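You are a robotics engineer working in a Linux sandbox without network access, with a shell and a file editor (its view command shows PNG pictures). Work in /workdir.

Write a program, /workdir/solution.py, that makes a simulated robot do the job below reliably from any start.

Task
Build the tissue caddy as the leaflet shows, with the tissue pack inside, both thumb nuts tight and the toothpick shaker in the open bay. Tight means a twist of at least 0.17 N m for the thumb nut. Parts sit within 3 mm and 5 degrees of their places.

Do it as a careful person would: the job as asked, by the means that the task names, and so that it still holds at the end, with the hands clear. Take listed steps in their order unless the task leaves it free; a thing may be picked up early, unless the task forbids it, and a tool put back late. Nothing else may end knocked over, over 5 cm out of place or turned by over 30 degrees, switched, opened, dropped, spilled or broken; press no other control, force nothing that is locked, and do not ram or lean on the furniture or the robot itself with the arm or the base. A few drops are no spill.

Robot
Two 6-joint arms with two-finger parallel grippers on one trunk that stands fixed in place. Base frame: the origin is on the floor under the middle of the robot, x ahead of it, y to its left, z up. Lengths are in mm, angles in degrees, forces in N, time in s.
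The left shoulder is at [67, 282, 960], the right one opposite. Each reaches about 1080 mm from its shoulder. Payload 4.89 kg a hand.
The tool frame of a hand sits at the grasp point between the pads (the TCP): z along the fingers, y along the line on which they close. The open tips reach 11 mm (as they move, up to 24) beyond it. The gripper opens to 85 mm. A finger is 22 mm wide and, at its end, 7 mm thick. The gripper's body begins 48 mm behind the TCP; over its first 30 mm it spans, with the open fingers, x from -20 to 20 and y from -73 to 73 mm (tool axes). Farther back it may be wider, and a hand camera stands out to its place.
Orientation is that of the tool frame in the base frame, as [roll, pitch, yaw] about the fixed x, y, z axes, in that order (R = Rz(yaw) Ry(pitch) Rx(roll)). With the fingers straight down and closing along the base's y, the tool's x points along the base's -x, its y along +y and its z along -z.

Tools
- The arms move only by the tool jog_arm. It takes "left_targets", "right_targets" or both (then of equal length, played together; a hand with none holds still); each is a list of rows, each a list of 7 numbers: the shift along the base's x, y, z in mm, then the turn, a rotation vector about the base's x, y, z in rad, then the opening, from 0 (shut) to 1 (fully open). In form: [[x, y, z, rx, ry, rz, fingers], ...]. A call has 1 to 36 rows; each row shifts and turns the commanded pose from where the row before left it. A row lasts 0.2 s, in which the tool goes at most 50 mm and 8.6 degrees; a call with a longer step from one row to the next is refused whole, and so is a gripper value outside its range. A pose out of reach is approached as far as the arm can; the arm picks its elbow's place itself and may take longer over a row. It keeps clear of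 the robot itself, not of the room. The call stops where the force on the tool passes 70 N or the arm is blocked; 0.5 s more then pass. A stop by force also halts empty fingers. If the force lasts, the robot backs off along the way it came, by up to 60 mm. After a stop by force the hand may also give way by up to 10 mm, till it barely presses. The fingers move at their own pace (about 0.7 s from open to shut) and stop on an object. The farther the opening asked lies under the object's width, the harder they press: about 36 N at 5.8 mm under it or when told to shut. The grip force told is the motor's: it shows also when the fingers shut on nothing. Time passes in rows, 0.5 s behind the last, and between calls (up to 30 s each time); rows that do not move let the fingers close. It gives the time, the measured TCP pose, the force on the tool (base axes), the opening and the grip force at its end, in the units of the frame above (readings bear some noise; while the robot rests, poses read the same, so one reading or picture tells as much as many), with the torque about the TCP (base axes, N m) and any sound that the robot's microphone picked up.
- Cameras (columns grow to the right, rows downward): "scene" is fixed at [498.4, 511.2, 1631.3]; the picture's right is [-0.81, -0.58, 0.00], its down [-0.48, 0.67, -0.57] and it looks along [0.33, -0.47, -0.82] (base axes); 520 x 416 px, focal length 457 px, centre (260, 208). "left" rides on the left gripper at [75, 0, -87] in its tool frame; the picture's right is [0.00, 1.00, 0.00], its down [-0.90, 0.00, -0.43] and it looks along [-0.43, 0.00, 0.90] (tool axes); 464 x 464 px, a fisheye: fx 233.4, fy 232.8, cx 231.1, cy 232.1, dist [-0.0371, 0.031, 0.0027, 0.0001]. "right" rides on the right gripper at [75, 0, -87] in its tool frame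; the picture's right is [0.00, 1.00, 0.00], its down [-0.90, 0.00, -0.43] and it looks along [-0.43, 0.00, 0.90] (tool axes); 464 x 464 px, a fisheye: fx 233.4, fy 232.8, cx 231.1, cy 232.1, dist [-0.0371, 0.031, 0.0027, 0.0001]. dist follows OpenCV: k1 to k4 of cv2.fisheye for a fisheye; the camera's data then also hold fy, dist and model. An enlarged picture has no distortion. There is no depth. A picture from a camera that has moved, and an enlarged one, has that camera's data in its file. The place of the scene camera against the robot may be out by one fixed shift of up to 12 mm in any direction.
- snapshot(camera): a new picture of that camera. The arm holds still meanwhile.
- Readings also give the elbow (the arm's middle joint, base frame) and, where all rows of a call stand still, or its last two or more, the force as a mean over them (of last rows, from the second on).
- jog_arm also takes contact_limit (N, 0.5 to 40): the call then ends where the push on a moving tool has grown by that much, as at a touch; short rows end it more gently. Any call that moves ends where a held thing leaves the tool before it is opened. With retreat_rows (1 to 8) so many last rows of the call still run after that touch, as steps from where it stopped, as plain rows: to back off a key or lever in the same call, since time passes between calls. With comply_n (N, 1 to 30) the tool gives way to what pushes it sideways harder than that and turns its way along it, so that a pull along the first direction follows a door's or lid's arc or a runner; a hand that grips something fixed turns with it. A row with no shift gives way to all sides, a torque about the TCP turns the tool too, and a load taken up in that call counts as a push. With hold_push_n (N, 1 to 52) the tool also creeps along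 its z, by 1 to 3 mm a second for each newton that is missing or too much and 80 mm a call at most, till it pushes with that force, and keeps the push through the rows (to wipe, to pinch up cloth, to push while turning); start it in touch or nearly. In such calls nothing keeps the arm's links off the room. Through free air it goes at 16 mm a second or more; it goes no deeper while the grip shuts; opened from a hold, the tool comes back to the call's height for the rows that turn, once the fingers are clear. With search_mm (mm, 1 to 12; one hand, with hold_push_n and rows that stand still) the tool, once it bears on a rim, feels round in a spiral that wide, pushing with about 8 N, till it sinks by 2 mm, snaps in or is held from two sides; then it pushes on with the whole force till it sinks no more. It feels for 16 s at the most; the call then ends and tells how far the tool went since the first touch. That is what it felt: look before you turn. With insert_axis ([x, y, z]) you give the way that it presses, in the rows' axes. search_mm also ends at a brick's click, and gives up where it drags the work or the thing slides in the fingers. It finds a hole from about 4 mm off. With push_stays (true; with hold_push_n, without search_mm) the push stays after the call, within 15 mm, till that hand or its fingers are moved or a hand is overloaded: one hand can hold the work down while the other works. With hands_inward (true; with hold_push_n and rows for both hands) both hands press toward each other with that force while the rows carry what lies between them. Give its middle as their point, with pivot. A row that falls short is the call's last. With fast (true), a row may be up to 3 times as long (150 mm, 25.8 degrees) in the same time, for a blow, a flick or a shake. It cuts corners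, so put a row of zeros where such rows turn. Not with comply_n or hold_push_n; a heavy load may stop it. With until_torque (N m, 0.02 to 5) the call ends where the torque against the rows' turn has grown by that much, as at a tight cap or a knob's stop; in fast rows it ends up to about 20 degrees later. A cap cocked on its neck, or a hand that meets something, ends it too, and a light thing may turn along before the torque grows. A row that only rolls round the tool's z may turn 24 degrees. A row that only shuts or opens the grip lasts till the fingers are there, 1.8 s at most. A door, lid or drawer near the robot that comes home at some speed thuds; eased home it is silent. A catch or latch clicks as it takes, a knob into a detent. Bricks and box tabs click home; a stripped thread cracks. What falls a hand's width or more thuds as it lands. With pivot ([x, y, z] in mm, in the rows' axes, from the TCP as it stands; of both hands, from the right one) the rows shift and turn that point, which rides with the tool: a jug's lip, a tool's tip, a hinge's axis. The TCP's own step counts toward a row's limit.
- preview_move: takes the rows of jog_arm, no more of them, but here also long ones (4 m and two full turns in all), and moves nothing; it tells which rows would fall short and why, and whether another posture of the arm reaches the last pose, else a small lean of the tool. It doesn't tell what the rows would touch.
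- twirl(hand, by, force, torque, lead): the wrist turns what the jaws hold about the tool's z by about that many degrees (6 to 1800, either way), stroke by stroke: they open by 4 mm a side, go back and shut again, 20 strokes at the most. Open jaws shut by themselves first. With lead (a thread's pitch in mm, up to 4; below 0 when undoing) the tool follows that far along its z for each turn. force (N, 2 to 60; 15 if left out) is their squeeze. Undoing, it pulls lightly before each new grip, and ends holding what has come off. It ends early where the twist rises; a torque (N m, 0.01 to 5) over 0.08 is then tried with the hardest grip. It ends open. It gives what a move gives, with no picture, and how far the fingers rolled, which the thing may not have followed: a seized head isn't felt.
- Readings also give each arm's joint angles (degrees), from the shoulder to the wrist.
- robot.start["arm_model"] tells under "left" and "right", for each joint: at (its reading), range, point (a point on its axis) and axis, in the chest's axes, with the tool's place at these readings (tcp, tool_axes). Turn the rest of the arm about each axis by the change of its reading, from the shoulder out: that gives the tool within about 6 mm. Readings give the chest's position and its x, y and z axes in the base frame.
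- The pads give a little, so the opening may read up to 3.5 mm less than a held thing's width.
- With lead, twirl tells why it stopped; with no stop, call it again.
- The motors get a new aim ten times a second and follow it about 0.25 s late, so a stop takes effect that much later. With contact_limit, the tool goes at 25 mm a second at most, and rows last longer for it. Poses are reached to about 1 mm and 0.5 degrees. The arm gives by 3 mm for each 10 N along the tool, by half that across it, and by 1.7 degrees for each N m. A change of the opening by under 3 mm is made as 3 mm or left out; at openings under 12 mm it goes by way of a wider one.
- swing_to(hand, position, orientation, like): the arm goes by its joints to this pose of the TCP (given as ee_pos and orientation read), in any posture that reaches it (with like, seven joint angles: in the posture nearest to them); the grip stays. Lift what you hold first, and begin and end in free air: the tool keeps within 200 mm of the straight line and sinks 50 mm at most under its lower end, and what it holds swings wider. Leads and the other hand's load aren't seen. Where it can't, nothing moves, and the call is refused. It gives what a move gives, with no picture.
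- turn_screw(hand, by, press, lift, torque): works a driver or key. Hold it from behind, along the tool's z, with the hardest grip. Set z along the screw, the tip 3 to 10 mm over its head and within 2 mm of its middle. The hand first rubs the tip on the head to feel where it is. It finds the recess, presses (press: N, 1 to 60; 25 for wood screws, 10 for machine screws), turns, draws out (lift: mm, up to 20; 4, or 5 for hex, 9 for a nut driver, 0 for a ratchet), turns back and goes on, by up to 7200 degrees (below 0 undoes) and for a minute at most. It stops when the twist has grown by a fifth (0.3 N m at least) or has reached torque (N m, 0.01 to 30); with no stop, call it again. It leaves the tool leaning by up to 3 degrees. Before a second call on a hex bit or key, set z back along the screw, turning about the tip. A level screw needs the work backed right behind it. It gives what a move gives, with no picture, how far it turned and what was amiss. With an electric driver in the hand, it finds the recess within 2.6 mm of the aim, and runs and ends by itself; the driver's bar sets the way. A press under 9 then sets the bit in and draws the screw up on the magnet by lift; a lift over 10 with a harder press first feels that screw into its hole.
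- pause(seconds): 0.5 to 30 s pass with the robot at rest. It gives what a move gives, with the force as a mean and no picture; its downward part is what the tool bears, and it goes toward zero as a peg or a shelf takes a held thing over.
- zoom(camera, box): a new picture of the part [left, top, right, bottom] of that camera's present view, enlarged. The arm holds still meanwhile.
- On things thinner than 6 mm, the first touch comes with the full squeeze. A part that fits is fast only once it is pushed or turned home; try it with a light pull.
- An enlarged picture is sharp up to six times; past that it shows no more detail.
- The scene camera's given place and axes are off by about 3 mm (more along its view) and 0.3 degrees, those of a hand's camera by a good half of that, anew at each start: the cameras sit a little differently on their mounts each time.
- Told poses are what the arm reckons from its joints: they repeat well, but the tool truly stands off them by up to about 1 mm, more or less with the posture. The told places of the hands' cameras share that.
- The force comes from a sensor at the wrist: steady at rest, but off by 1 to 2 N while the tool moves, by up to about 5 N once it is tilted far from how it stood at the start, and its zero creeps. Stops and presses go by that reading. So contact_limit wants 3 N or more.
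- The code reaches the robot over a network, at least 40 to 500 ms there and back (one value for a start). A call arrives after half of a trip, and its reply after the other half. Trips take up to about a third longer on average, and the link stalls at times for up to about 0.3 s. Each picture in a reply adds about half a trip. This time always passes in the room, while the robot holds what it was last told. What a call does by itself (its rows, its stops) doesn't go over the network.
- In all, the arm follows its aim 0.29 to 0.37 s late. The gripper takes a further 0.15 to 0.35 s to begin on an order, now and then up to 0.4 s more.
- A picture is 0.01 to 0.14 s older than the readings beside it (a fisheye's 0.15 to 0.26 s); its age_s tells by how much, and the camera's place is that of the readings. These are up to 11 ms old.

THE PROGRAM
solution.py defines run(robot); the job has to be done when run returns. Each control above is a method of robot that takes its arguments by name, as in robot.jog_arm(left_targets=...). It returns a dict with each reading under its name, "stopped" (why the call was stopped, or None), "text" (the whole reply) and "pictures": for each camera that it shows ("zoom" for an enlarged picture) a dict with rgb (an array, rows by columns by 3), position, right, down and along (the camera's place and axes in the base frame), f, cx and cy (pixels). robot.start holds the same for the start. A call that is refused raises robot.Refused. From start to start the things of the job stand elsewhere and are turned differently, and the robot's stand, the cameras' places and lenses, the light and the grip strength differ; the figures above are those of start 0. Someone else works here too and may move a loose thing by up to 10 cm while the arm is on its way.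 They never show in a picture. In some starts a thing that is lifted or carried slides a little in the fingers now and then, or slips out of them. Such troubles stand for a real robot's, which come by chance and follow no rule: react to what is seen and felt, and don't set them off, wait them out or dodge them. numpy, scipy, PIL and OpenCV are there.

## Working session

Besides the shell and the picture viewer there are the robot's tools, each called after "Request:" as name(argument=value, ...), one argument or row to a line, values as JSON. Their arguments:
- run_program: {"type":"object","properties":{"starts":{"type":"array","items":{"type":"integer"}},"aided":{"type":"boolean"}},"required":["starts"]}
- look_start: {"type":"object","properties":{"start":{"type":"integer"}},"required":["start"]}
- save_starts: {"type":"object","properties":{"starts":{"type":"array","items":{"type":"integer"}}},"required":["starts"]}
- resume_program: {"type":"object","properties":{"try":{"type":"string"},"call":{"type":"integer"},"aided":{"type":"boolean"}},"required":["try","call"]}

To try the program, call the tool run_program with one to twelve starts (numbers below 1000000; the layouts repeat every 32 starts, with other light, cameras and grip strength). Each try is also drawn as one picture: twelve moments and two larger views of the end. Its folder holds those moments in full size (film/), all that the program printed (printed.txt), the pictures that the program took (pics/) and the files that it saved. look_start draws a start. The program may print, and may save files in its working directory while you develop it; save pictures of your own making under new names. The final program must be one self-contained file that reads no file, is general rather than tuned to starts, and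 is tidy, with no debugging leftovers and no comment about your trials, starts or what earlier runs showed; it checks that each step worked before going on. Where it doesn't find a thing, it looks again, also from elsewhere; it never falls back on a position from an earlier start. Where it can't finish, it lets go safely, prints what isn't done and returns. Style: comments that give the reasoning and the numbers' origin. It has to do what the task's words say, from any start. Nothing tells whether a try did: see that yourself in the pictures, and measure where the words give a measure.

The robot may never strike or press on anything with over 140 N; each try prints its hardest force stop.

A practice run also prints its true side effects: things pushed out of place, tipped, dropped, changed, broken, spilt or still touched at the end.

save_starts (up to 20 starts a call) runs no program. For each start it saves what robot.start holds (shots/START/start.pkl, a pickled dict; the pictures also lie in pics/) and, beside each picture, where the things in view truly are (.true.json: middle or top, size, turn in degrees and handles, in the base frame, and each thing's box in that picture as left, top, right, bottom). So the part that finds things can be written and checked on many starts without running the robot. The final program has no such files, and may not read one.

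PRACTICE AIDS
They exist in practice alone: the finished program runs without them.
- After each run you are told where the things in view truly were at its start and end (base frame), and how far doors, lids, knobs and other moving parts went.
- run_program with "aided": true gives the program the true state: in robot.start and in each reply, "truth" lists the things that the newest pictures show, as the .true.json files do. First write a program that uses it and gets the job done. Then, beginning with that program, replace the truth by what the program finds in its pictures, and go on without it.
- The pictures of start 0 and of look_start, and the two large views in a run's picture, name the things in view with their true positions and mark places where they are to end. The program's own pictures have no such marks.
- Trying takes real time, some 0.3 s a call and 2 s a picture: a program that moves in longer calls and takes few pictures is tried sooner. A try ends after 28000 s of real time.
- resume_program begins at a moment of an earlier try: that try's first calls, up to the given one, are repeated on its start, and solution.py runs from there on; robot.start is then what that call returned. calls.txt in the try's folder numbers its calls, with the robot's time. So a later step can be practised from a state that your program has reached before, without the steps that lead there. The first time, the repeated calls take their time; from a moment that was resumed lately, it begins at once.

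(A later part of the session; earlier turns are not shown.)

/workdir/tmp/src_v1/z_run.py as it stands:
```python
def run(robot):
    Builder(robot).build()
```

```bash
cd /workdir && cat src/d_arm.py src/e_bench.py
```

```text
# --------------------------------------------------------------------------------------------
# An arm with its gripper and camera
# --------------------------------------------------------------------------------------------

class Arm:
    ROW_SHIFT, ROW_TURN, ROWS = 48.0, 8.4, 36  # just inside what jog_arm takes
    WRIST_RANGE = 168.0  # the last joint ends at 175 degrees

    def __init__(self, link, name):
        self.link, self.name = link, name
        self.side = 1 if name == "left" else -1
        self.opening = self.width
        self.mount, self.white = np.eye(4), None
        # The arm's lengths, from its model: the shoulder, elbow and first wrist axes are parallel.
        model = link.state["arm_model"][name]
        points, across = np.array(model["point"]), np.array(model["axis"][1])
        flat = points - np.outer(points @ across, across)
        self.base = points[0] + link.state["chest position"]
        self.offset = (points[6] - points[0]) @ across
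        self.span = np.linalg.norm(flat[3] - flat[1]) + np.linalg.norm(flat[4] - flat[3])
        self.wrist = np.linalg.norm(np.cross(flat[6] - flat[4], model["axis"][6]))
        self.hand = (np.array(model["tcp"]) - points[5]) @ np.array(model["tool_axes"])[:, 2]

    @property
    def pose(self):
        pose = shift(*self.link.state[self.name + "_ee_pos"])
        angles = self.link.state[self.name + "_orientation"]
        pose[:3, :3] = Rotation.from_euler("xyz", angles, degrees=True).as_matrix()
        return pose

    @property
    def width(self):
        return self.link.state[self.name + "_gripper_width"]

    @property
    def force(self):
        return np.array(self.link.state[self.name + "_contact_force"])

    @property
    def torque(self):
        return np.array(self.link.state[self.name + "_torque"])

    def posture(self, pose):
        """For a tool pose: the reach to spare, the last joint's angle and the arm's bearing."""
        centre = pose[:3, 3] - self.hand * pose[:3, 2] - self.base
        radius = max(math.hypot(*centre[:2]), abs(self.offset) + 1)
        bearing = math.degrees(math.atan2(centre[1], centre[0]) - math.asin(self.offset / radius))
        across = heading(bearing + 90)
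        link = unit(np.cross(pose[:3, 2], across))
        spare = self.span - np.linalg.norm(centre - self.wrist * link - self.offset * across)
        roll = math.degrees(math.atan2(link @ pose[:3, 1], -link @ pose[:3, 0]))
        return spare, roll, bearing

    def reaches(self, pose, spare=8.0):
        reach, roll, _ = self.posture(pose)
        return reach >= spare and abs(roll) <= self.WRIST_RANGE

    def upright_reach(self, height):
        """How far from its base's axis the hand gets with the fingers straight down."""
        return 900 + self.posture(hand_pose((self.base[0] + 900, self.base[1], height)))[0]

    def outward(self, point):
        return unit((np.asarray(point) - self.base) * [1, 1, 0])

    def drawn_in(self, pose, spare=8.0):
        """The pose, drawn toward the shoulder as far as it takes to be in reach."""
        for _ in range(8):
            lack = spare - self.posture(pose)[0]
            if lack < 0.2:
                break
            pose = shift(*(-lack * self.outward(pose[:3, 3]))) @ pose
        return pose

    def between(self, start, end, speed, turn_speed, eased=True):
        """Poses for the rows of a straight move that turns the way the wrist allows."""
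        ends = []
        for pose in (start, end):
            yaw, lean = yaw_and_lean(pose)
            _, roll, bearing = self.posture(pose)
            ends.append(np.r_[pose[:3, 3], bearing - roll + wrap(yaw - bearing + roll), lean])
        change = ends[1] - ends[0]
        count = max(1, math.ceil(np.linalg.norm(change[:3]) / speed),
                    math.ceil((abs(change[3]) + np.linalg.norm(change[4:])) / turn_speed))
        shares = np.arange(1, count + 1) / count
        if eased and count > 2:  # half-length first and last rows keep a held thing from being jerked
            shares = np.r_[(np.arange(count) + 0.5) / count, 1]
        rows = [ends[0] + change * share for share in shares]
        return [self.drawn_in(hand_pose(row[:3], row[3], row[4:]), 2.0) for row in rows]

    def move(self, *goals, speed=42.0, rest=0, **options):
        """Goes through the goals in straight lines, at speed mm a row; gives why it stopped."""
        poses = [self.pose]
        for k, goal in enumerate(goals):
            poses += poses[-1:] * (k > 0)  # the arm lags, and would cut the corner without a halt
            poses += self.between(poses[-1], goal, speed, self.ROW_TURN * 0.95)
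        return self.follow(poses, rest, **options)

    def glide(self, goals, speed=10.0):
        """Goes slowly through goals that lie along one smooth way."""
        poses = [self.pose]
        for goal in goals:
            poses += self.between(poses[-1], goal, speed, speed / 3, eased=False)
        return self.follow(poses, 1)

    def follow(self, poses, rest, **options):
        rows = []
        for before, after in zip(poses, poses[1:]):
            step = np.r_[after[:3, 3] - before[:3, 3], steps_of(after @ inv(before))[3:]]
            parts = math.ceil(max(np.linalg.norm(step[:3]) / self.ROW_SHIFT,
                                  np.linalg.norm(step[3:]) / self.ROW_TURN, 1))
            rows += [np.r_[step[:3], np.radians(step[3:])] / parts] * parts
        return self.jog(rows + [np.zeros(6)] * rest, **options)

    def jog(self, rows, **options):
        rows = [[*map(float, row), min(1.0, max(0.0, self.opening / 85))] for row in rows]
        for first in range(0, len(rows), self.ROWS):
            reply = self.link.call("jog_arm", **{self.name + "_targets": rows[first:first + self.ROWS]}, **options)
            if reply["stopped"]:
                return reply["stopped"]
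        return None

    def settle(self, goal, limits, tip):
        """Brings a point of the tool to where the goal has it, closer than a plain move does.

        The arm takes no step under 1 mm or 0.5 degrees along any of the tool's axes, so a small
        error can't be corrected directly. A short trip out and back leaves a new small error on
        that axis alone, and such trips are made till all six are within their limits."""
        trips = np.zeros(6)
        for _ in range(16):
            error = steps_of(shift(*-tip) @ inv(goal) @ self.pose @ shift(*tip))
            wrong = np.abs(error) > limits
            if not wrong.any():
                return
            trips += wrong
            out = wrong * np.array([4.0, 4.0, -4.0, 2.5, 2.5, 2.5])
            back = -out - wrong * error / np.maximum(trips, 1) ** 0.7  # averages the scatter out
            axes = self.pose[:3, :3]
            rows = [np.r_[axes @ step[:3], axes @ np.radians(step[3:])] for step in (out, 0 * out, back)]
            self.expect(self.jog(rows + [np.zeros(6)]))

    def expect(self, stopped):
        if stopped:
            raise Trouble(f"the {self.name} arm was stopped: {stopped}")

    def solid(self):
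        return gripper(self.width), self.pose

    def set_opening(self, opening):
        self.opening = opening
        self.jog([np.zeros(6)] * 2)
        return self.width

    def photograph(self, points, others=(), margin=8):
        """An enlarged picture from the hand's camera that takes in the points."""
        local = carry(inv(self.pose @ CAMERA_ON_HAND), points)
        lens = self.link.state["lenses"][self.name]
        angles = np.arctan2(np.linalg.norm(local[:, :2], axis=1), local[:, 2])
        pixels = unit(local[:, :2]) * angles[:, None] * lens["f"] + [lens["cx"], lens["cy"]]
        # Beyond 0.8 rad from the axis an undistorted picture is stretched too much to be of use.
        low, high = (np.clip(edge, 45, 419) for edge in (pixels.min(0) - margin, pixels.max(0) + margin))
        half = max(55.0, *(high - low) / 2)  # finer pixels would only show the shapes' own errors
        middle = np.clip((low + high) / 2, 45 + half, 419 - half)
        box = [int(round(value)) for value in (*(middle - half), *(middle + half))]
        data = self.link.call("zoom", camera=self.name, box=box)["pictures"]["zoom"]
        hand = (gripper(self.width, camera=False), self.pose)
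        if self.white is None:
            self.white = table_white(data)
        return Picture(data, self.white, self.mount, [hand, *others])


def view_pose(target, azimuth, elevation, span):
    """The tool pose that puts the camera span mm from a target, on the given side and steepness.

    The target lies 15 degrees off the tool's z, where the fingers don't hide it."""
    eye = target + span * (math.cos(math.radians(elevation)) * heading(azimuth)
                           + math.sin(math.radians(elevation)) * Z)
    pose = hand_pose((0, 0, 0), azimuth + 180, heading(azimuth + 90) * (75 - elevation))
    return shift(*(eye - carry(pose, CAMERA_ON_HAND[:3, 3]))) @ pose


class Link:
    """The robot, with its latest readings."""

    def __init__(self, robot):
        self.robot, self.state = robot, dict(robot.start)
        self.state["lenses"] = robot.start["pictures"]

    def call(self, name, **arguments):
        try:
            reply = getattr(self.robot, name)(**arguments)
        except self.robot.Refused as refusal:
            raise Trouble(f"{name} was refused: {refusal}") from refusal
        self.state.update(reply)
        return reply


# --------------------------------------------------------------------------------------------
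# The things on the table, and keeping track of them
# --------------------------------------------------------------------------------------------

HALF_TURN, FULL_TURN = range(0, 180, 6), range(0, 360, 6)


@dataclasses.dataclass(eq=False)
class Thing:
    """A thing, how it is handled, and where it is: free, or on a carrier (a hand or a thing)."""

    name: str
    shape: Shape
    yaws: range = range(1)  # the turns that a search tries; just one for a round thing
    rest: float = 0.0  # how high its underside rests over the table
    grips: list = ()  # where the fingertips may end, each with the hand's yaw
    width: float = 0.0  # between the pads
    opening: float = 0.0  # of the jaws that come for it
    squeeze: float = 0.0  # the opening asked for to hold it
    release: float = 0.0  # the opening that lets it go in the caddy, where room is short
    play: tuple = (10, 0.1, 10, 0.02, 10, 0.02)  # in the pads it can slide and swing, but only in their plane
    limits: tuple = (1, 1, 2, 1, 1, 1)  # how exactly it is lined up: a third of its clearance or so
    short_of: float = 0.0  # how far above its seat it is let go
    slack: float = 3.0  # how far from its seat it may seem to be: more if its outline is vague
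    top: Shape = None  # what shows of it in its seat, where that isn't its shape
    carrier: object = None
    local: np.ndarray = None  # its pose on the carrier; None till it is found
    origin: np.ndarray = None  # where it was last picked up
    seat: np.ndarray = None  # where on the frame it is bound for

    @property
    def pose(self):
        return self.local if self.carrier is None else self.carrier.pose @ self.local

    @property
    def middle(self):
        return carry(self.pose, self.shape.middle)

    def points(self):
        return carry(self.pose, self.shape.corners)

    def put_at(self, pose, carrier=None):
        self.carrier, self.local = carrier, pose if carrier is None else inv(carrier.pose) @ pose

    def seen_at(self, pose):
        """Takes over a fitted pose, less the small errors in height and tilt of a thing at rest."""
        level = TABLE + self.rest
        if self.carrier is None and abs(pose[2, 3] - level) < 4 and angle_between(pose[:3, 2], Z) < 2:
            pose = place(*pose[:2, 3], level, yaw_of(pose))
        self.put_at(pose, self.carrier)


def both_ways(point):
    """A grip with the camera on either side."""
    return [(point, 0), (point, 180)]


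def all_ways(height):
    return [((0, 0, height), yaw) for yaw in range(0, 360, 15)]


def new_panel(kind):
    # Neighbours in the rack stand 27 mm apart, which leaves room for jaws opened to 19 mm. Beside
    # the pack there is no room for a finger, so a long panel slides the last 10 mm alone. The
    # grooves leave 0.7 mm across and 1.3 mm along.
    depth, short_of = (20, 10) if kind == "long" else (25, 0)
    yaw_limit = min(0.28, math.degrees(0.36 / PANEL_LENGTHS[kind]))
    return Thing(f"{kind} panel", PANELS[kind], HALF_TURN, 0, both_ways((0, 0, PANEL_HEIGHT - depth)), 5, 19, 0, 14,
                 (10, 0.3, 10, 0.02, 10, 0.1), (0.45, 0.18, 1, 0.22, 0.3, yaw_limit), short_of)


class Bench:
    """The two arms and what they know of the table."""

    def __init__(self, robot):
        self.link = Link(robot)
        self.arms = [Arm(self.link, "left"), Arm(self.link, "right")]
        posts = [((x, y, RIM - 26), yaw) for x in POST_XS for y in (-POST_Y, POST_Y) for yaw in range(0, 360, 90)]
        self.frame = Thing("frame", FRAME, FULL_TURN, 0, posts, 16, 36, 0)
        self.rack = Thing("rack", FULL_RACK, range(-90, 90, 6))
        # The lid is wider than the jaws open: one finger goes into its slot.
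        strips = both_ways((0, 32, -8)) + both_ways((0, -32, -8))
        self.lid = Thing("lid", LID, HALF_TURN, LID_REST, strips, 36, 52, 0, 46,
                         (10, 1, 4, 1, 6, 0.3), (0.4, 0.4, 1, 0.4, 0.4, 0.25))
        self.pack = Thing("tissue pack", PACK, HALF_TURN, 0, both_ways((0, 0, 22)), 56, 74, 50, 66,
                          limits=(0.6, 0.6, 1, 0.6, 0.6, 1), slack=6)
        self.shaker = Thing("shaker", SHAKER, grips=all_ways(56) + all_ways(70), width=40, opening=56,
                            squeeze=34, release=47, limits=(0.5, 0.5, 1, 0.4, 0.4, 5), slack=6, top=SHAKER_CAP)
        self.nuts = [Thing("thumb nut", NUT, grips=all_ways(3), width=23, opening=38, release=33,
                           limits=(0.3, 0.3, 1, 0.4, 0.4, 5)) for _ in STUDS]
        self.leaflet, self.stand = Thing("leaflet", LEAFLET), Thing("lid's stand", LID_STAND)
        self.panels, self.edge = [], None
        self.doubted = set()  # the things to look for after a mishap

    def things(self):
        return [self.frame, self.rack, self.lid, self.pack, self.shaker, *self.nuts,
                *self.panels, self.leaflet, self.stand]

    def solids(self, *skipped):
        return [(thing.shape, thing.pose) for thing in self.things()
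                if thing.local is not None and thing not in skipped]

    def carried(self, carrier):
        return [thing for thing in self.things() if thing.carrier is carrier]

    def other(self, arm):
        return self.arms[arm is self.arms[0]]

    def nearer_arm(self, point):
        return max(self.arms, key=lambda arm: arm.side * point[1])

    def viewer(self, point):
        """The empty hand that is best placed to look at a point, with the other out of its way."""
        arm = self.nearer_arm(point)
        arm = self.other(arm) if self.carried(arm) else arm
        self.park(self.other(arm))
        return arm

    def photograph(self, arm, points, margin=8):
        return arm.photograph(points, [self.other(arm).solid()], margin)

    def travel(self, arm, goal, rest=1):
        """Goes to a pose by way of a height at which hand and load clear every thing."""
        start, loads = arm.pose, self.carried(arm)
        below = np.concatenate([gripper(arm.width).corners] + [
            carry(shift(z=15) @ load.local, load.shape.corners) for load in loads])  # it may slide that far
        hang = max(-(below @ pose[2, :3]).min() for pose in (start, goal))
        height = TABLE + FLOOR + SHAKER_HEIGHT + 12 + hang  # nothing is taller than the shaker in its bay
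        vias = [shift(z=height - pose[2, 3]) @ pose for pose in (start, goal) if pose[2, 3] < height - 1]
        arm.expect(arm.move(*vias, goal, rest=rest))

    def park(self, arm):
        """Out of the other arm's way: short of the table, unless there is a load that could drop."""
        goal = hand_pose((self.edge + 110, arm.side * 420, 980) if self.carried(arm) else (540, arm.side * 340, 1000))
        if distance(arm.pose, goal) > 5:
            self.travel(arm, goal, rest=0)

    def view(self, arm, pose, points):
        """A picture of some points from an empty hand, taken as near to a pose as it gets."""
        if arm.pose[2, 3] > TABLE + 170:  # lower down, opening fingers could touch something
            arm.opening = 85
        self.travel(arm, arm.drawn_in(pose), rest=2)
        return self.photograph(arm, points)

    def overview(self, round):
        """A picture of each half of the table; later rounds look from other places."""
        x, y, lean = ((755, 210, 7), (690, 110, 18), (800, 330, 5), (800, 110, 0))[round % 4]
        return [self.view(self.viewer((x, side * y)), hand_pose((x, side * y, 1110), 0, -Y * lean),
                          [(i, side * j, TABLE) for i in (570, 1060) for j in (-90, 510)]) for side in (1, -1)]

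    def look_around(self, point, reach):
        """Pictures from two sides of all that lies within some reach of a point on the table."""
        arm, point = self.viewer(point), np.r_[point[:2], TABLE + 30]
        corners = [point + (i, j, 0) for i in (-reach, reach) for j in (-reach, reach)]
        bearing = arm.posture(hand_pose(point))[2]
        return [self.view(arm, view_pose(point, bearing + 180 + side, 62, 200 + reach / 2), corners)
                for side in (-55, 55)]

    def search(self, thing, pictures):
        """Looks for a thing that rests on the table, away from where the others are known to be."""
        contents = self.carried(thing)
        others = self.solids(thing, self.stand, *contents)
        shape = Shape(thing.shape.pieces + [Piece(carry(part.local, piece.corners)) for part in contents
                                            for piece in part.shape.pieces]) if contents else thing.shape
        area = ((self.edge + 4, 1120), (-570, 570))
        for fit in locate(shape, [shift(z=TABLE + thing.rest)], thing.yaws, pictures, others, area):
            if clearance(thing.shape, fit.pose, others) > -6:
                thing.carrier = None
                thing.seen_at(fit.pose)
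                return True
        return False

    def survey(self):
        """Finds the table's edge and every thing on it."""
        for round in range(4):
            pictures = self.overview(round)
            self.edge = self.edge or table_edge(pictures)
            for thing in (self.frame, self.lid, self.rack, self.leaflet, self.pack, self.shaker, *self.nuts):
                if thing is self.leaflet:  # its drawings of the small parts must not be taken for them
                    thing.put_at(find_leaflet(pictures, self.solids(thing)))
                elif thing.local is None:
                    self.search(thing, pictures)
            if self.lid.local is not None:
                self.stand.put_at(self.lid.pose @ shift(z=-LID_REST))
            missing = [thing.name for thing in self.things() if thing.local is None and thing is not self.leaflet]
            if not missing:
                return
        raise Trouble("not found: " + ", ".join(missing))

    def read_rack(self):
        """Tells the panels in the rack apart by how far their pine reaches from the middle."""
        arm = self.viewer(self.rack.middle)
        azimuth = 180 + (yaw_of(self.rack.pose) + 90) % 180 - 90
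        pictures = [self.view(arm, view_pose(carry(self.rack.pose, (0, y, 40)), azimuth, 72, 270),
                              carry(self.rack.pose, FULL_RACK.corners * [1.7, 1, 1])) for y in (-55, 55)]
        fit = best_fit(FULL_RACK, [self.rack.pose], ON_TABLE, pictures, (), (14, 7, 3, 2))
        if fit.share < 0.35:
            raise Trouble("the panels in the rack can't be made out")
        self.rack.seen_at(fit.pose)

        def pine(slot, xs):  # pine in every view of a point means that a panel fills it
            points = carry(fit.pose @ slot, [(s * x, 0, z) for s in (-1, 1) for x in xs for z in (35, 45, 55)])
            return np.mean(np.min([p.read(p.mask("pine"), p.pixels(points)) for p in pictures], axis=0))

        # The kit has two long, three cross and two short panels.
        slots = sorted(RACK_SLOTS, key=lambda slot: pine(slot, (45, 55, 65)))
        slots = sorted(slots[:5], key=lambda slot: pine(slot, (29, 31, 33))) + slots[5:]
        self.panels = [new_panel(kind) for kind in ["short"] * 2 + ["cross"] * 3 + ["long"] * 2]
        for panel, slot in zip(self.panels, slots):
            panel.put_at(self.rack.pose @ slot, self.rack)
        self.rack.shape = RACK

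    def calibrate(self, arm):
        """Finds the camera's true seat on the hand from four views of the frame."""
        self.park(self.other(arm))
        middle = carry(self.frame.pose, (0, 0, 30))
        bearing = arm.posture(hand_pose(middle))[2]
        pictures = [self.view(arm, view_pose(middle, bearing + 180 + side, 70, span), self.frame.points())
                    for side, span in ((-90, 210), (0, 210), (0, 380), (90, 210))]
        fit = Fit(FRAME, self.frame.pose, (30, 30, 0.3, 0.1, 0.1, 30))
        # The told seat is out by about 2 mm and 0.2 degrees.
        mount = fit_outlines([fit], pictures, self.solids(self.frame), shaky=pictures, shake=(2, 2, 3, 0.2, 0.2, 0.2))
        if fit.share < 0.7:
            raise Trouble("the frame can't be measured")
        arm.mount = arm.mount @ mount
        self.frame.seen_at(fit.pose)

    def look_at(self, thing, arm, shape=None, loose=ON_TABLE, widths=(24, 12, 5, 2)):
        """Fits a resting thing to one close picture; gives False if it isn't where it was."""
        picture = self.photograph(arm, thing.points(), margin=14)
        fit = best_fit(shape or thing.shape, [thing.pose], loose, [picture], self.solids(thing), widths)
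        if fit.share < 0.45 or fit.count < 10:
            return False
        if len(thing.yaws) == 1:  # a round thing has no turn of its own
            fit.pose[:3, :3] = thing.pose[:3, :3]
        thing.seen_at(fit.pose)
        return True

    def recognise(self, thing, pictures):
        """Tries where a thing was last, where it was taken from and where it was bound for."""
        guesses = [(thing.shape, pose) for pose in (thing.pose, thing.origin) if pose is not None]
        if thing.seat is not None:
            guesses.append((thing.top or thing.shape, self.frame.pose @ thing.seat))
        fits = []
        # A free pose always fits a little better, so a thing counts as level unless that is plainly wrong.
        for loose, trust in [(ON_TABLE, 1.0)] + [(ANY_WAY, 0.6)] * (thing not in (self.frame, self.rack)):
            for shape, guess in guesses:
                fit = best_fit(shape, [guess], loose, pictures, self.solids(thing), (14, 7, 3, 2))
                if fit.share > 0.5 and fit.count >= 20:
                    fits.append((fit.count * fit.share * trust, fit.pose))
        if fits:
            pose = max(fits, key=lambda pair: pair[0])[1]
            if distance(pose, thing.pose) > 8:
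                thing.carrier = None
            thing.seen_at(pose)
        return bool(fits)

    def find_again(self, thing):
        """Looks for a thing that may have been moved or have fallen: nearby, then everywhere."""
        pictures = self.look_around(thing.middle, 110 + thing.shape.size / 2)
        if self.recognise(thing, pictures) or self.search(thing, pictures):
            return
        for round in range(4):
            if self.search(thing, self.overview(round)):
                return
        raise Trouble(f"the {thing.name} is lost")
```

```bash
cd /workdir && cat src/f_handling.py src/z_run.py
```

```text
# --------------------------------------------------------------------------------------------
# Picking things up, setting them down and sliding the frame
# --------------------------------------------------------------------------------------------

LEANS = (0, -10, 10, -20, 20, -30, 30, -38, 38)


def grasp_pose(point, yaw, lean, width):
    """The tool's pose on a thing, leaned about the closing line with the pads no lower for it."""
    tips = hand_pose(np.add(point, Z * 11 * abs(math.sin(math.radians(lean)))), yaw)
    return tips @ turn(Y * lean) @ shift(z=-tip_reach(width))


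def squared(thing, arm):
    """A gripped thing's pose once the pads have set its sides upright between them."""
    closing, up, pivot = arm.pose[:3, 1], thing.pose[:3, 2], carry(arm.pose, Z * 14)
    lean = unit(np.cross(closing, up)) * math.degrees(math.asin(closing @ up))
    return shift(*pivot) @ turn(lean) @ shift(*-pivot) @ thing.pose


def over_table(shape, pose):
    return carry(pose, shape.corners)[:, 2].min() - TABLE


def footprint(points):
    """Points round the outline of a thing's shadow on the table, 12 mm apart at the most."""
    ring = cv2.approxPolyDP(cv2.convexHull(np.float32(points[:, :2])), 1.0, True)[:, 0]
    return np.concatenate([np.linspace(a, b, math.ceil(np.linalg.norm(b - a) / 12), endpoint=False)
                           for a, b in zip(ring, np.roll(ring, 1, 0))])


def cheapest_ways(tolls, home):
    """The cost from one cell of a grid to each other, and a function that gives the cells on the way."""
    cells, links = np.arange(tolls.size).reshape(tolls.shape), []
    for step in np.ndindex(3, 3, 3):
        here = cells[1:-1, 1:-1, 1:-1].ravel()
        there = np.roll(cells, np.subtract(step, 1), (0, 1, 2))[1:-1, 1:-1, 1:-1].ravel()
        free = np.isfinite(tolls.flat[there]) & (here != there)
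        links.append((tolls.flat[there[free]] * math.dist(step, (1, 1, 1)), here[free], there[free]))
    prices, heres, theres = map(np.concatenate, zip(*links))
    costs, before = dijkstra(csr_matrix((prices, (heres, theres)), (tolls.size,) * 2), indices=home,
                             return_predecessors=True)

    def way_to(cell):
        return [cell] if cell == home else way_to(before[cell]) + [cell]

    return costs.reshape(tolls.shape), way_to


class Handler(Bench):

    def room_for_hand(self, pose, opening, *skipped):
        """The hand's gap to the things; below 0 also where it comes within 1.5 mm of the table."""
        hand = gripper(opening)
        if over_table(hand, pose) < 1.5 or over_table(hand, pose @ shift(z=-15)) < 10:
            return -1.0
        return clearance(hand, pose, self.solids(*skipped))

    def choose_grasp(self, thing, goals, release, leans=LEANS, ignored=None):
        """The best (arm, grasp, goal) that works where the thing is and at one of its goals, or None.

        A goal is a list of the poses that the thing passes through."""
        options = []
        for arm in self.arms:
            for point, yaw in thing.grips:
                for lean in leans:
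                    grasp = grasp_pose(point, yaw, lean, thing.width)
                    here = thing.pose @ grasp
                    if not (arm.reaches(here, 12) and arm.reaches(shift(z=70) @ here)):
                        continue
                    for goal in goals:
                        poses = [pose @ grasp for pose in goal]
                        if all(arm.reaches(shift(z=70) @ pose) for pose in poses):
                            rolls = [arm.posture(pose)[1] for pose in [here] + poses]
                            if np.abs(np.diff(rolls[1:])).max(initial=0) < 90:
                                # Best is an upright hand, a deep grip, an easy wrist and the nearer arm.
                                cost = abs(lean) + point[2] / 2 + np.abs(rolls).max() / 15 - arm.side * here[1, 3] / 25
                                options.append((cost, arm, grasp, goal))
        best, least = None, np.inf
        for cost, arm, grasp, goal in sorted(options, key=lambda option: option[0]):
            if cost >= least:
                break
            stages = [(thing.pose, thing.opening), (goal[-1], release)] + [(pose, thing.width) for pose in goal[:-1:2]]
            room = 4 + clearance(gripper(thing.opening), grasp, [(FRAME, np.eye(4))]) if thing is self.frame else 30
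            for pose, opening in stages:
                if room > 1:
                    room = min(room, self.room_for_hand(pose @ grasp, opening, thing, ignored))
            cost += 3 * max(0, 10 - room)
            if room > 1 and cost < least:
                best, least = (arm, grasp, goal), cost
        return best

    def holds(self, arm, thing):
        # The pads give, so the opening may read up to 3.5 mm under the thing's width.
        return max(thing.width - 4.5, thing.squeeze + 0.5, 1.5) < arm.width < thing.width + 2.5

    def grip(self, thing, choose):
        """Closes a hand on a thing where choose() says; gives (arm, goal), or None without a grasp."""
        for attempt in range(4):
            choice = choose()
            if not choice:
                return None
            arm, grasp, goal = choice
            self.doubted.add(thing)
            self.park(self.other(arm))
            before, arm.opening = thing.pose, thing.opening
            self.travel(arm, before @ grasp @ shift(z=-100))
            if not self.look_at(thing, arm):
                raise Trouble(f"the {thing.name} isn't where it was")
            if distance(before, thing.pose) > 10 or angle_between(before[:3, 0], thing.pose[:3, 0]) > 6:
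                continue
            pose = thing.pose @ grasp
            arm.expect(arm.move(pose @ shift(z=-45), rest=1))
            if not arm.move(pose, speed=5, contact_limit=5):
                arm.set_opening(thing.squeeze)
                # The jaws have centred it, and somebody may have moved it as they came.
                face = NUT_FACE if thing in self.nuts else None
                if self.holds(arm, thing) and (self.look_at(thing, arm, face, ON_LEVEL) or attempt > 1):
                    if distance(thing.pose @ grasp, arm.pose) < 6:
                        thing.origin = thing.pose
                        thing.put_at(thing.pose if thing is self.frame else squared(thing, arm), arm)
                        return arm, goal
            arm.set_opening(thing.opening)
            arm.move(arm.pose @ shift(z=-100))
        raise Trouble(f"the {thing.name} can't be gripped")

    def lift(self, arm):
        """Slowly and straight up, so that the thing takes nothing along."""
        arm.expect(arm.move(shift(z=24) @ arm.pose, speed=8))

    def release(self, arm, thing, opening, carrier=None):
        thing.put_at(thing.pose, carrier)
        arm.set_opening(opening)
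        arm.expect(arm.move(shift(z=30) @ arm.pose, speed=15))

    def lower(self, arm, depth, limit=4, pace=3):
        """Goes straight down till something is touched; gives how far the tool went."""
        height, count = arm.pose[2, 3], math.ceil(depth / pace)
        arm.jog([np.r_[0, 0, -depth / count, 0, 0, 0]] * count, contact_limit=limit)
        if not all(self.holds(arm, thing) for thing in self.carried(arm)):
            raise Trouble(f"the {arm.name} hand lost what it held")
        return height - arm.pose[2, 3]

    def free_spots(self, thing, keep_clear=()):
        """Places on the table where a thing has room around it and both hands can't miss it."""
        others = np.concatenate([carry(pose, shape.skin)[:, :2] for shape, pose in self.solids(thing) + list(keep_clear)])
        radius, spots = np.linalg.norm(thing.shape.corners[:, :2], axis=1).max(), []
        for spot in table_grid((self.edge + radius + 25, 860), (-480, 481), TABLE, 20).reshape(-1, 3):
            room = np.linalg.norm(others - spot[:2], axis=1).min() - radius
            inside = any(shape.gap(pose, spot + Z * 14) < 0 for shape, pose in self.solids(thing) + list(keep_clear))
            if room > 25 and not inside and max(arm.posture(hand_pose(spot + Z * 100))[0] for arm in self.arms) > 40:
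                spots.append((np.linalg.norm(spot[:2] - thing.pose[:2, 3]) + 8 * max(0, 60 - room), spot))
        return [spot for _, spot in sorted(spots, key=lambda pair: pair[0])]

    def upright_at(self, thing, spot):
        """Poses for a thing that stands on a spot, turned much as it is now."""
        return [place(*spot, yaw_of(thing.pose) + yaw) for yaw in (0, -30, 30)]

    def set_down(self, arm, thing, goal):
        self.travel(arm, shift(z=26) @ goal @ inv(thing.local))  # it may have slid by 15 mm
        self.lower(arm, 29)
        self.release(arm, thing, thing.opening)
        thing.put_at(goal)
        self.find_again(thing)

    def put_away(self, arm, thing):
        """Frees a hand: what it holds goes to the nearest free place that it can get to."""
        for spot in self.free_spots(thing):
            for goal in self.upright_at(thing, spot):
                pose = goal @ inv(thing.local)
                if arm.reaches(shift(z=70) @ pose) and self.room_for_hand(shift(z=3) @ pose, thing.opening, thing) > 5:
                    self.park(self.other(arm))
                    return self.set_down(arm, thing, goal)
        raise Trouble(f"there is no place to put the {thing.name} down")

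    def set_aside(self, thing, keep_clear=()):
        """Moves a thing to a free, handy place on the table."""
        def choose():
            choices = (self.choose_grasp(thing, [[goal] for goal in self.upright_at(thing, spot)], thing.opening)
                       for spot in self.free_spots(thing, keep_clear)[:60:3])
            return next(filter(None, choices), None)

        held = self.grip(thing, choose)
        if not held:
            raise Trouble(f"there is no way to move the {thing.name}")
        arm, (goal,) = held
        self.lift(arm)
        self.set_down(arm, thing, goal)

    def awkwardness(self, places):
        """How far a hand must lean to work on a frame at these (x, y, yaw); inf beyond 20 degrees.

        The arm on the rack's side must reach the panels' seats, and the other one the rest."""
        first, worst = self.nearer_arm(self.rack.middle), 0
        seats = [(first, seat, True) for seats in PANEL_SEATS.values() for seat in seats]
        seats += [(self.other(first), seat, True) for seat in (PACK_SEAT, SHAKER_SEAT)]
        seats += [(self.other(first), shift(*at), False) for at in STUDS]
        turns = np.exp(1j * np.radians(places[..., 2]))
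        for arm, seat, may_lean in seats:
            out = places[..., 0] + 1j * places[..., 1] + turns * complex(*seat[:2, 3]) - complex(*arm.base[:2])
            lack = np.abs(out) + 14 - arm.upright_reach(TABLE + 170)  # a hand hovers that high
            gain = arm.hand * np.abs((out / np.abs(out) / turns / complex(*seat[:2, 0])).real) * may_lean
            worst = np.maximum(worst, np.degrees(lack / (gain + 1e-6)))
        return np.where(worst <= 20, worst, np.inf)

    def plan_slide(self):
        """The easiest way for the frame to a place where it can be worked on.

        Gives its poses on the way and the loose things that stand in that way."""
        start, loose = self.frame.pose, [self.pack, self.shaker, *self.nuts]
        steps = np.stack(np.meshgrid(np.arange(-40, 6), np.arange(-22, 23), np.arange(-12, 13), indexing="ij"), -1)
        places = steps * (10, 10, 8) + (*start[:2, 3], yaw_of(start))
        home = np.flatnonzero(~steps.any(-1))[0]
        middles, turns = places[..., 0] + 1j * places[..., 1], np.exp(1j * np.radians(places[..., 2]))
        overhang = self.edge + 119 * np.abs(turns.real) + 54 * np.abs(turns.imag) - middles.real
        tolls, cramped, gaps = np.where(overhang > 20, np.inf, 1.0), 0, {}
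        for thing in self.things():
            if thing is not self.frame and thing.local is not None:
                gap = np.full(middles.shape, np.inf)
                for point in footprint(thing.points()):
                    local = (complex(*point) - middles) / turns
                    gap = np.minimum(gap, np.hypot(np.maximum(np.abs(local.real) - 119, 0),
                                                   np.maximum(np.abs(local.imag) - 54, 0)))
                # 14 mm covers the errors of the survey and the frame's give in the jaws.
                gaps[thing] = gap - min(14, max(gap.flat[home] - 1, 0.1))
                tolls += np.where(gaps[thing] < 0, 2.5 if thing in loose else np.inf, np.maximum(0, 2 - gap / 15))
                cramped += np.where(gaps[thing] < 0, 3, np.maximum(0, 40 - gap) / 8)
        costs, way_to = cheapest_ways(tolls, home)
        costs += cramped + np.abs(steps[..., 2]) / 2 + 12 * np.sqrt(self.awkwardness(places))
        costs += np.where(overhang > -5, np.inf, np.maximum(0, overhang + 20) / 4)
        if np.isinf(costs.min()):
            raise Trouble("there is no way to bring the frame within reach")
        way = way_to(costs.argmin())
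        poses = [place(x, y, TABLE, yaw) for x, y, yaw in places.reshape(-1, 3)[way]]
        return poses, [thing for thing in loose if gaps[thing].flat[way].min() < 0]

    def bring_frame(self):
        """Slides the frame by a post to where the hands reach all its seats from above.

        Lifted by a post it would swing down in the pads, so it stays on the table."""
        def choose():
            poses, blocking = self.plan_slide()
            for count in range(len(poses), 3 * (len(poses) > 3), -3):  # a part of the way is a gain, too
                choice = not blocking and self.choose_grasp(self.frame, [poses[:count]], self.frame.opening)
                if choice:
                    return choice
            return None

        def lean(pose):
            return self.awkwardness(np.r_[pose[:2, 3], yaw_of(pose)])

        enough = 0
        for _ in range(10):
            if lean(self.frame.pose) <= enough:
                return
            poses, blocking = self.plan_slide()
            enough = lean(poses[-1]) + 3
            if blocking:
                self.set_aside(blocking[0], [(FRAME, pose) for pose in poses])
            elif len(poses) < 2:
                return
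            elif held := self.grip(self.frame, choose):
                arm, way = held
                arm.glide([pose @ inv(self.frame.local) for pose in way[1:]])
                self.release(arm, self.frame, self.frame.opening)
                self.find_again(self.frame)
        raise Trouble("the frame can't be brought within reach")


def run(robot):
    builder = Builder(robot)
    for name, step, *arguments in builder.steps():
        try:
            builder.persist(step, *arguments)
        except Trouble as trouble:
            print(f"Not done: {name} and all that follows it in the leaflet, because {trouble}.")
            break
    builder.finish()
```

```bash
cd /workdir && cat src/g_build.py
```

```text
# --------------------------------------------------------------------------------------------
# The leaflet's steps
# --------------------------------------------------------------------------------------------

# Where a part is tried, along and across: as measured, and then about one clearance to each side.
NEAR_MISSES = ((0, 0), (0, 0.8), (0, -0.8), (1.4, 0), (-1.4, 0))
NUT_RUN = 5.0  # a nut that the thread has just taken stands this high over the lid


def either_way(seat):
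    return [seat, seat @ turn(Z * 180)]


def any_way(seat):
    return [seat @ turn(Z * yaw) for yaw in range(0, 360, 30)]


class Builder(Handler):

    def pick(self, thing, seats, leans=LEANS):
        """Lifts a thing in a grasp that suits one of the seats, unless a hand holds it already."""
        def choose(ignored=None):
            goals = [[self.frame.pose @ shift(z=thing.short_of) @ seat] for seat in seats]
            return self.choose_grasp(thing, goals, thing.release, leans, ignored)

        for _ in range(4):
            if thing.carrier in self.arms:
                return thing.carrier
            if held := self.grip(thing, choose):
                arm, (goal,) = held
                thing.seat = min(seats, key=lambda seat: np.abs(self.frame.pose @ seat - goal)[:3, :3].sum())
                self.lift(arm)
                continue
            # Either something stands in the hand's way, or the thing needs a handier place.
            for other in (*self.nuts, self.shaker, self.pack):
                if other is not thing and other.carrier is None and (choice := choose(other)):
                    _, grasp, (goal,) = choice
                    self.set_aside(other, [(gripper(thing.opening), pose @ grasp) for pose in (thing.pose, goal)])
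                    break
            else:
                self.set_aside(thing)
        raise Trouble(f"no grasp of the {thing.name} suits its place")

    def watch(self, arm, thing):
        """Brings the other hand's camera to where it sees a thing and the frame from the side."""
        watcher, target, options = self.other(arm), thing.pose[:3, 3], []
        points = carry(thing.pose, thing.shape.skin)
        for azimuth in watcher.side * np.arange(47.5, 174, 12.5):  # on its own side, away from the other arm
            for elevation in (32, 45):
                pose = view_pose(target - Z * 15, azimuth, elevation, 320)
                if watcher.reaches(pose) and clearance(gripper(85), pose, [arm.solid()] + self.solids(), 50) > 40:
                    eye = carry(pose, CAMERA_ON_HAND[:3, 3])
                    hidden = np.any([shape.entries(at, eye, points - eye).min(0) < 1
                                     for shape, at in [arm.solid()] + self.solids(thing)], axis=0).mean()
                    # The holder's camera looks along the thing, so this one should look across.
                    askew = abs(abs(wrap(2 * (azimuth - yaw_and_lean(arm.pose)[0]))) / 2 - 70)
                    options.append((100 * hidden + askew + elevation / 3 + distance(watcher.pose, pose) / 30, pose))
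        if not options:
            raise Trouble(f"the {thing.name} can't be watched")
        return min(options, key=lambda option: option[0])[1]

    def measure(self, arm, thing):
        """Fits a held thing and the frame under it to a picture from each hand.

        Seen together in one picture, their relative pose is free of the arms' own errors."""
        near = carry(self.frame.pose, self.frame.shape.skin)
        near = np.r_[thing.points(), near[np.linalg.norm(near[:, :2] - thing.middle[:2], axis=1) < 125]]
        side = self.view(self.other(arm), self.watch(arm, thing), near)
        pictures, others = [self.photograph(arm, near), side], self.solids(thing, self.frame)
        self.park(self.other(arm))
        pads, slid = arm.pose @ shift(z=14), [shift(z=-slide) @ thing.pose for slide in (0, 6, 12)]
        part = best_fit(thing.shape, slid, thing.play, pictures, self.solids(thing), (14, 6, 3), pads)
        frame = Fit(self.frame.shape, self.frame.pose, (10, 10, 0.7, 0.1, 0.1, 5))
        fit_outlines([frame, part], pictures, others, (16, 8, 4, 2), shaky=[side], shake=(1.5, 1.5, 1.5, 0.1, 0.1, 0.1))
        if frame.share < 0.5 or part.share < 0.4:
            raise Trouble(f"the {thing.name} can't be made out over the frame")
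        self.frame.seen_at(frame.pose)
        thing.put_at(self.frame.pose @ inv(frame.pose) @ part.pose, arm)

    def over_seat(self, thing, height, offset=(0, 0)):
        """The hand's pose that holds a thing so high over its seat."""
        return self.frame.pose @ thing.seat @ shift(*offset, height) @ inv(thing.local)

    def put_in(self, arm, thing):
        """Lines a thing up over its seat, lowers it and lets go once it is down."""
        height = STUD_TIP + 8 - thing.seat[2, 3]
        hover = self.over_seat(thing, height + 14)  # it may have slid by that much
        if thing is self.lid:  # right over the frame, it would hide the frame from the camera
            across = unit((thing.middle - arm.pose[:3, 3]) @ arm.pose[:3, 1] * hover[:3, 1])
            hover = arm.drawn_in(shift(*(70 * across)) @ hover)
        self.park(self.other(arm))
        self.travel(arm, hover, rest=2)
        self.measure(arm, thing)
        if not arm.reaches(self.over_seat(thing, height), 1):
            raise Trouble(f"the seat of the {thing.name} is out of reach")
        way = height - thing.short_of
        for offset in NEAR_MISSES:
            arm.expect(arm.move(self.over_seat(thing, height, offset), speed=15, rest=2))
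            arm.settle(self.over_seat(thing, height, offset), thing.limits, thing.local[:3, 3])
            lack = way - self.lower(arm, way + (0 if thing.short_of else 7))
            if lack < 14:  # it is past the tops of the posts and studs
                break
        if abs(lack) > 5:
            raise Trouble(f"the {thing.name} doesn't go home")
        # Had somebody moved the frame meanwhile, the thing would now stand beside its seat.
        before = self.frame.pose
        if thing is not self.lid and not (self.look_at(self.frame, arm, None, ON_LEVEL, (8, 4, 2))
                                          and distance(before, self.frame.pose) < 4):
            raise Trouble("the frame has moved")
        self.frame.put_at(before)
        self.release(arm, thing, thing.release, self.frame)
        thing.put_at(self.frame.pose @ thing.seat, self.frame)
        if thing.short_of:
            self.press_home(arm, thing)
        arm.expect(arm.move(arm.drawn_in(shift(z=70) @ arm.pose), rest=2))
        if not self.look_at(thing, arm, thing.top, ON_LEVEL, (8, 4, 2)):
            raise Trouble(f"the {thing.name} isn't seen in its place")

    def press_home(self, arm, panel):
        """Presses on a panel with the shut fingertips; where they come to rest tells its height."""
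        arm.set_opening(0)
        above = over_table(gripper(0), arm.pose) - FLOOR - PANEL_HEIGHT
        above -= self.lower(arm, above + 7, limit=6)
        arm.expect(arm.move(shift(z=20) @ arm.pose, speed=15))
        arm.set_opening(panel.opening)
        if abs(above) > 4:
            raise Trouble(f"the {panel.name} isn't down")

    def sits(self, thing, seats):
        """Whether a thing was last seen in one of its seats."""
        if thing.carrier in self.arms:
            return False
        for seat in seats:
            error = inv(self.frame.pose @ seat) @ thing.pose
            off = carry(error, thing.shape.middle) - thing.shape.middle
            turned = angle_between(error[:3, 2], Z) if len(thing.yaws) == 1 else np.linalg.norm(steps_of(error)[3:])
            if np.linalg.norm(off[:2]) < thing.slack and abs(off[2]) < thing.slack and turned < 5:
                thing.put_at(self.frame.pose @ seat, self.frame)
                return True
        return False

    def fit(self, thing, seats):
        if not self.sits(thing, seats):
            self.put_in(self.pick(thing, seats), thing)
        if not self.sits(thing, seats):
            raise Trouble(f"the {thing.name} doesn't sit in its place")
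        if thing is self.lid:  # from now on it is seen as a part of the frame
            self.frame.shape, self.lid.local, self.lid.carrier = CLOSED_FRAME, None, None

    def start_nut(self, arm, nut):
        """Sets a nut on its stud and turns it till the thread has taken it."""
        # A right-hand thread wants a clockwise turn, so the wrist begins near its other end.
        hover = self.over_seat(nut, 28)
        yaw = yaw_and_lean(hover)[0] + arm.posture(hover)[1] + 140
        self.park(self.other(arm))
        self.travel(arm, hand_pose(hover[:3, 3], yaw), rest=2)
        seat = self.frame.pose @ nut.seat
        picture = self.photograph(arm, carry(seat, STUD.corners), 20)
        guesses = [shift(i, j) @ seat for i in (-4, 0, 4) for j in (-4, 0, 4)]
        stud = best_fit(STUD, guesses, (5, 5, 0.1, 0.01, 0.01, 0.01), [picture], [(NUT, nut.pose)], (14, 6, 2))
        if stud.share < 0.5 or stud.count < 12:
            raise Trouble("the stud can't be made out")
        self.frame.put_at(shift(*(stud.pose - seat)[:2, 3]) @ self.frame.pose)
        goal = hand_pose((stud.pose + arm.pose - nut.pose)[:3, 3] + Z * 20, yaw)
        arm.expect(arm.move(goal, rest=2))
        arm.settle(goal, nut.limits, nut.local[:3, 3])
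        free, held = arm.force[2], nut.local
        self.lower(arm, 17, limit=3, pace=2)
        # From here on it must not be lifted unless it proves loose: the caddy would come along.
        nut.put_at(self.frame.pose @ shift(z=NUT_RUN) @ nut.seat, self.frame)
        arm.expect(arm.jog([np.radians([0, 0, 0, 0, 0, -8])] * 34, hold_push_n=3))
        # On the thread, a short pull meets the weight of the caddy's corner, which is 4 N.
        arm.expect(arm.jog([np.r_[0, 0, 1.2, 0, 0, 0]] * 4 + [np.zeros(6)] * 4))
        if free - arm.force[2] < 1.8:
            nut.carrier, nut.local = arm, held
            raise Trouble("the thread doesn't take the thumb nut")
        arm.expect(arm.jog([np.r_[0, 0, -3.6, 0, 0, 0], np.zeros(6)]))
        self.release(arm, nut, nut.opening, self.frame)

    def tighten(self, nut):
        """Runs a nut down its thread, 1 mm a turn, and twists it well past the task's 0.17 N m."""
        seat = self.frame.pose @ nut.seat
        arm = min(self.arms, key=lambda arm: (arm.posture(hand_pose(nut.middle))[0] < 8, distance(arm.pose, seat)))
        self.park(self.other(arm))
        arm.opening, yaw = nut.opening, arm.posture(hand_pose(nut.middle))[2]
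        self.travel(arm, hand_pose(nut.middle + Z * 45, yaw), rest=2)
        left = nut.pose[2, 3] - seat[2, 3]
        if not self.look_at(nut, arm, None, ON_LEVEL) or distance(nut.pose, seat) > 10:
            raise Trouble("the thumb nut isn't seen on its stud")
        axis = nut.pose[:2, 3]
        for _ in range(7):
            # The pads cover the nut's whole rim, and stay 3 mm clear of the lid as it comes down.
            arm.set_opening(nut.release)
            arm.expect(arm.move(hand_pose((*axis, seat[2, 3] + max(left + 2.5, 3.5) + tip_reach(nut.width)), yaw),
                                speed=8, rest=1))
            reply = self.link.call("twirl", hand=arm.name, by=1500, lead=1.0, torque=0.25)
            arm.opening, why, yaw = arm.width, reply["stopped"] or "", yaw_and_lean(arm.pose)[0]
            left = max(0, left - reply["fingers rolled"] / 360)
            nut.put_at(shift(z=left) @ seat, self.frame)
            slipped_at = re.search(r"about ([\d.]+) N m", why)
            if "torque asked for" in why or slipped_at and float(slipped_at[1]) >= 0.19:
                return self.release(arm, nut, nut.release, self.frame)
            if "nothing" in why:
                raise Trouble("the thumb nut came off its stud")
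        raise Trouble("the thumb nut doesn't get tight")

    def fit_nut(self, nut, stud):
        seats = any_way(shift(*stud, RIM + LID_THICKNESS))
        off = (nut.pose - self.frame.pose @ seats[0])[:3, 3]
        if nut.carrier in self.arms or np.linalg.norm(off[:2]) > 10 or off[2] < -10:
            self.start_nut(self.pick(nut, seats, leans=(0,)), nut)
        else:  # a nut beside the stud would be 14 mm off its axis
            nut.put_at(self.frame.pose @ shift(z=np.clip(off[2], 0, NUT_RUN)) @ nut.seat, self.frame)
        self.tighten(nut)

    def recover(self, start_afresh):
        """After a mishap: gets the hands clear, and looks for whatever may be out of place."""
        for arm in self.arms:
            for thing in self.carried(arm):
                if thing is self.frame or not self.holds(arm, thing):
                    thing.put_at(thing.pose)
            if not self.carried(arm) and arm.opening < arm.width - 1:
                arm.set_opening(arm.width + 9)
            if arm.pose[2, 3] < TABLE + 190:
                arm.expect(arm.move(arm.drawn_in(shift(z=TABLE + 190 - arm.pose[2, 3]) @ arm.pose), speed=12))
        for thing in self.things():
            if thing.carrier in self.arms:
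                if start_afresh:
                    self.put_away(thing.carrier, thing)
            elif thing.local is not None and (thing is self.frame or thing in self.doubted):
                self.find_again(thing)

    def persist(self, step, *arguments):
        """Does a step, and tries again after any mishap."""
        self.doubted.clear()
        for attempt in range(7):
            try:
                if attempt:
                    self.recover(start_afresh=attempt % 3 == 0)
                return step(*arguments)
            except Trouble as trouble:
                reason = trouble
                print("trying again:", reason)
        raise reason

    def steps(self):
        """The job as (what it gets done, function, arguments), in the leaflet's order."""
        yield "finding the parts", self.survey
        yield "finding the panels", self.read_rack
        yield "bringing the frame within reach", self.bring_frame
        for arm in self.arms[::-1]:
            yield "measuring the frame", self.calibrate, arm
        for kind in ("cross", "pack", "long", "short"):
            if kind == "pack":
                yield "the tissue pack", self.fit, self.pack, either_way(PACK_SEAT)
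            for panel, seat in zip([p for p in self.panels if p.name.startswith(kind)], PANEL_SEATS.get(kind, ())):
                yield f"the {kind} panels", self.fit, panel, either_way(seat)
        yield "the lid", self.fit, self.lid, either_way(LID_SEAT)
        for nut, stud in zip(self.nuts, STUDS):
            yield "the thumb nuts", self.fit_nut, nut, stud
        yield "the shaker", self.fit, self.shaker, any_way(SHAKER_SEAT)

    def finish(self):
        """Leaves the hands empty and clear."""
        for arm in self.arms:
            for thing in self.carried(arm):
                if self.holds(arm, thing) and thing is not self.frame:
                    self.put_away(arm, thing)
            self.park(arm)
```

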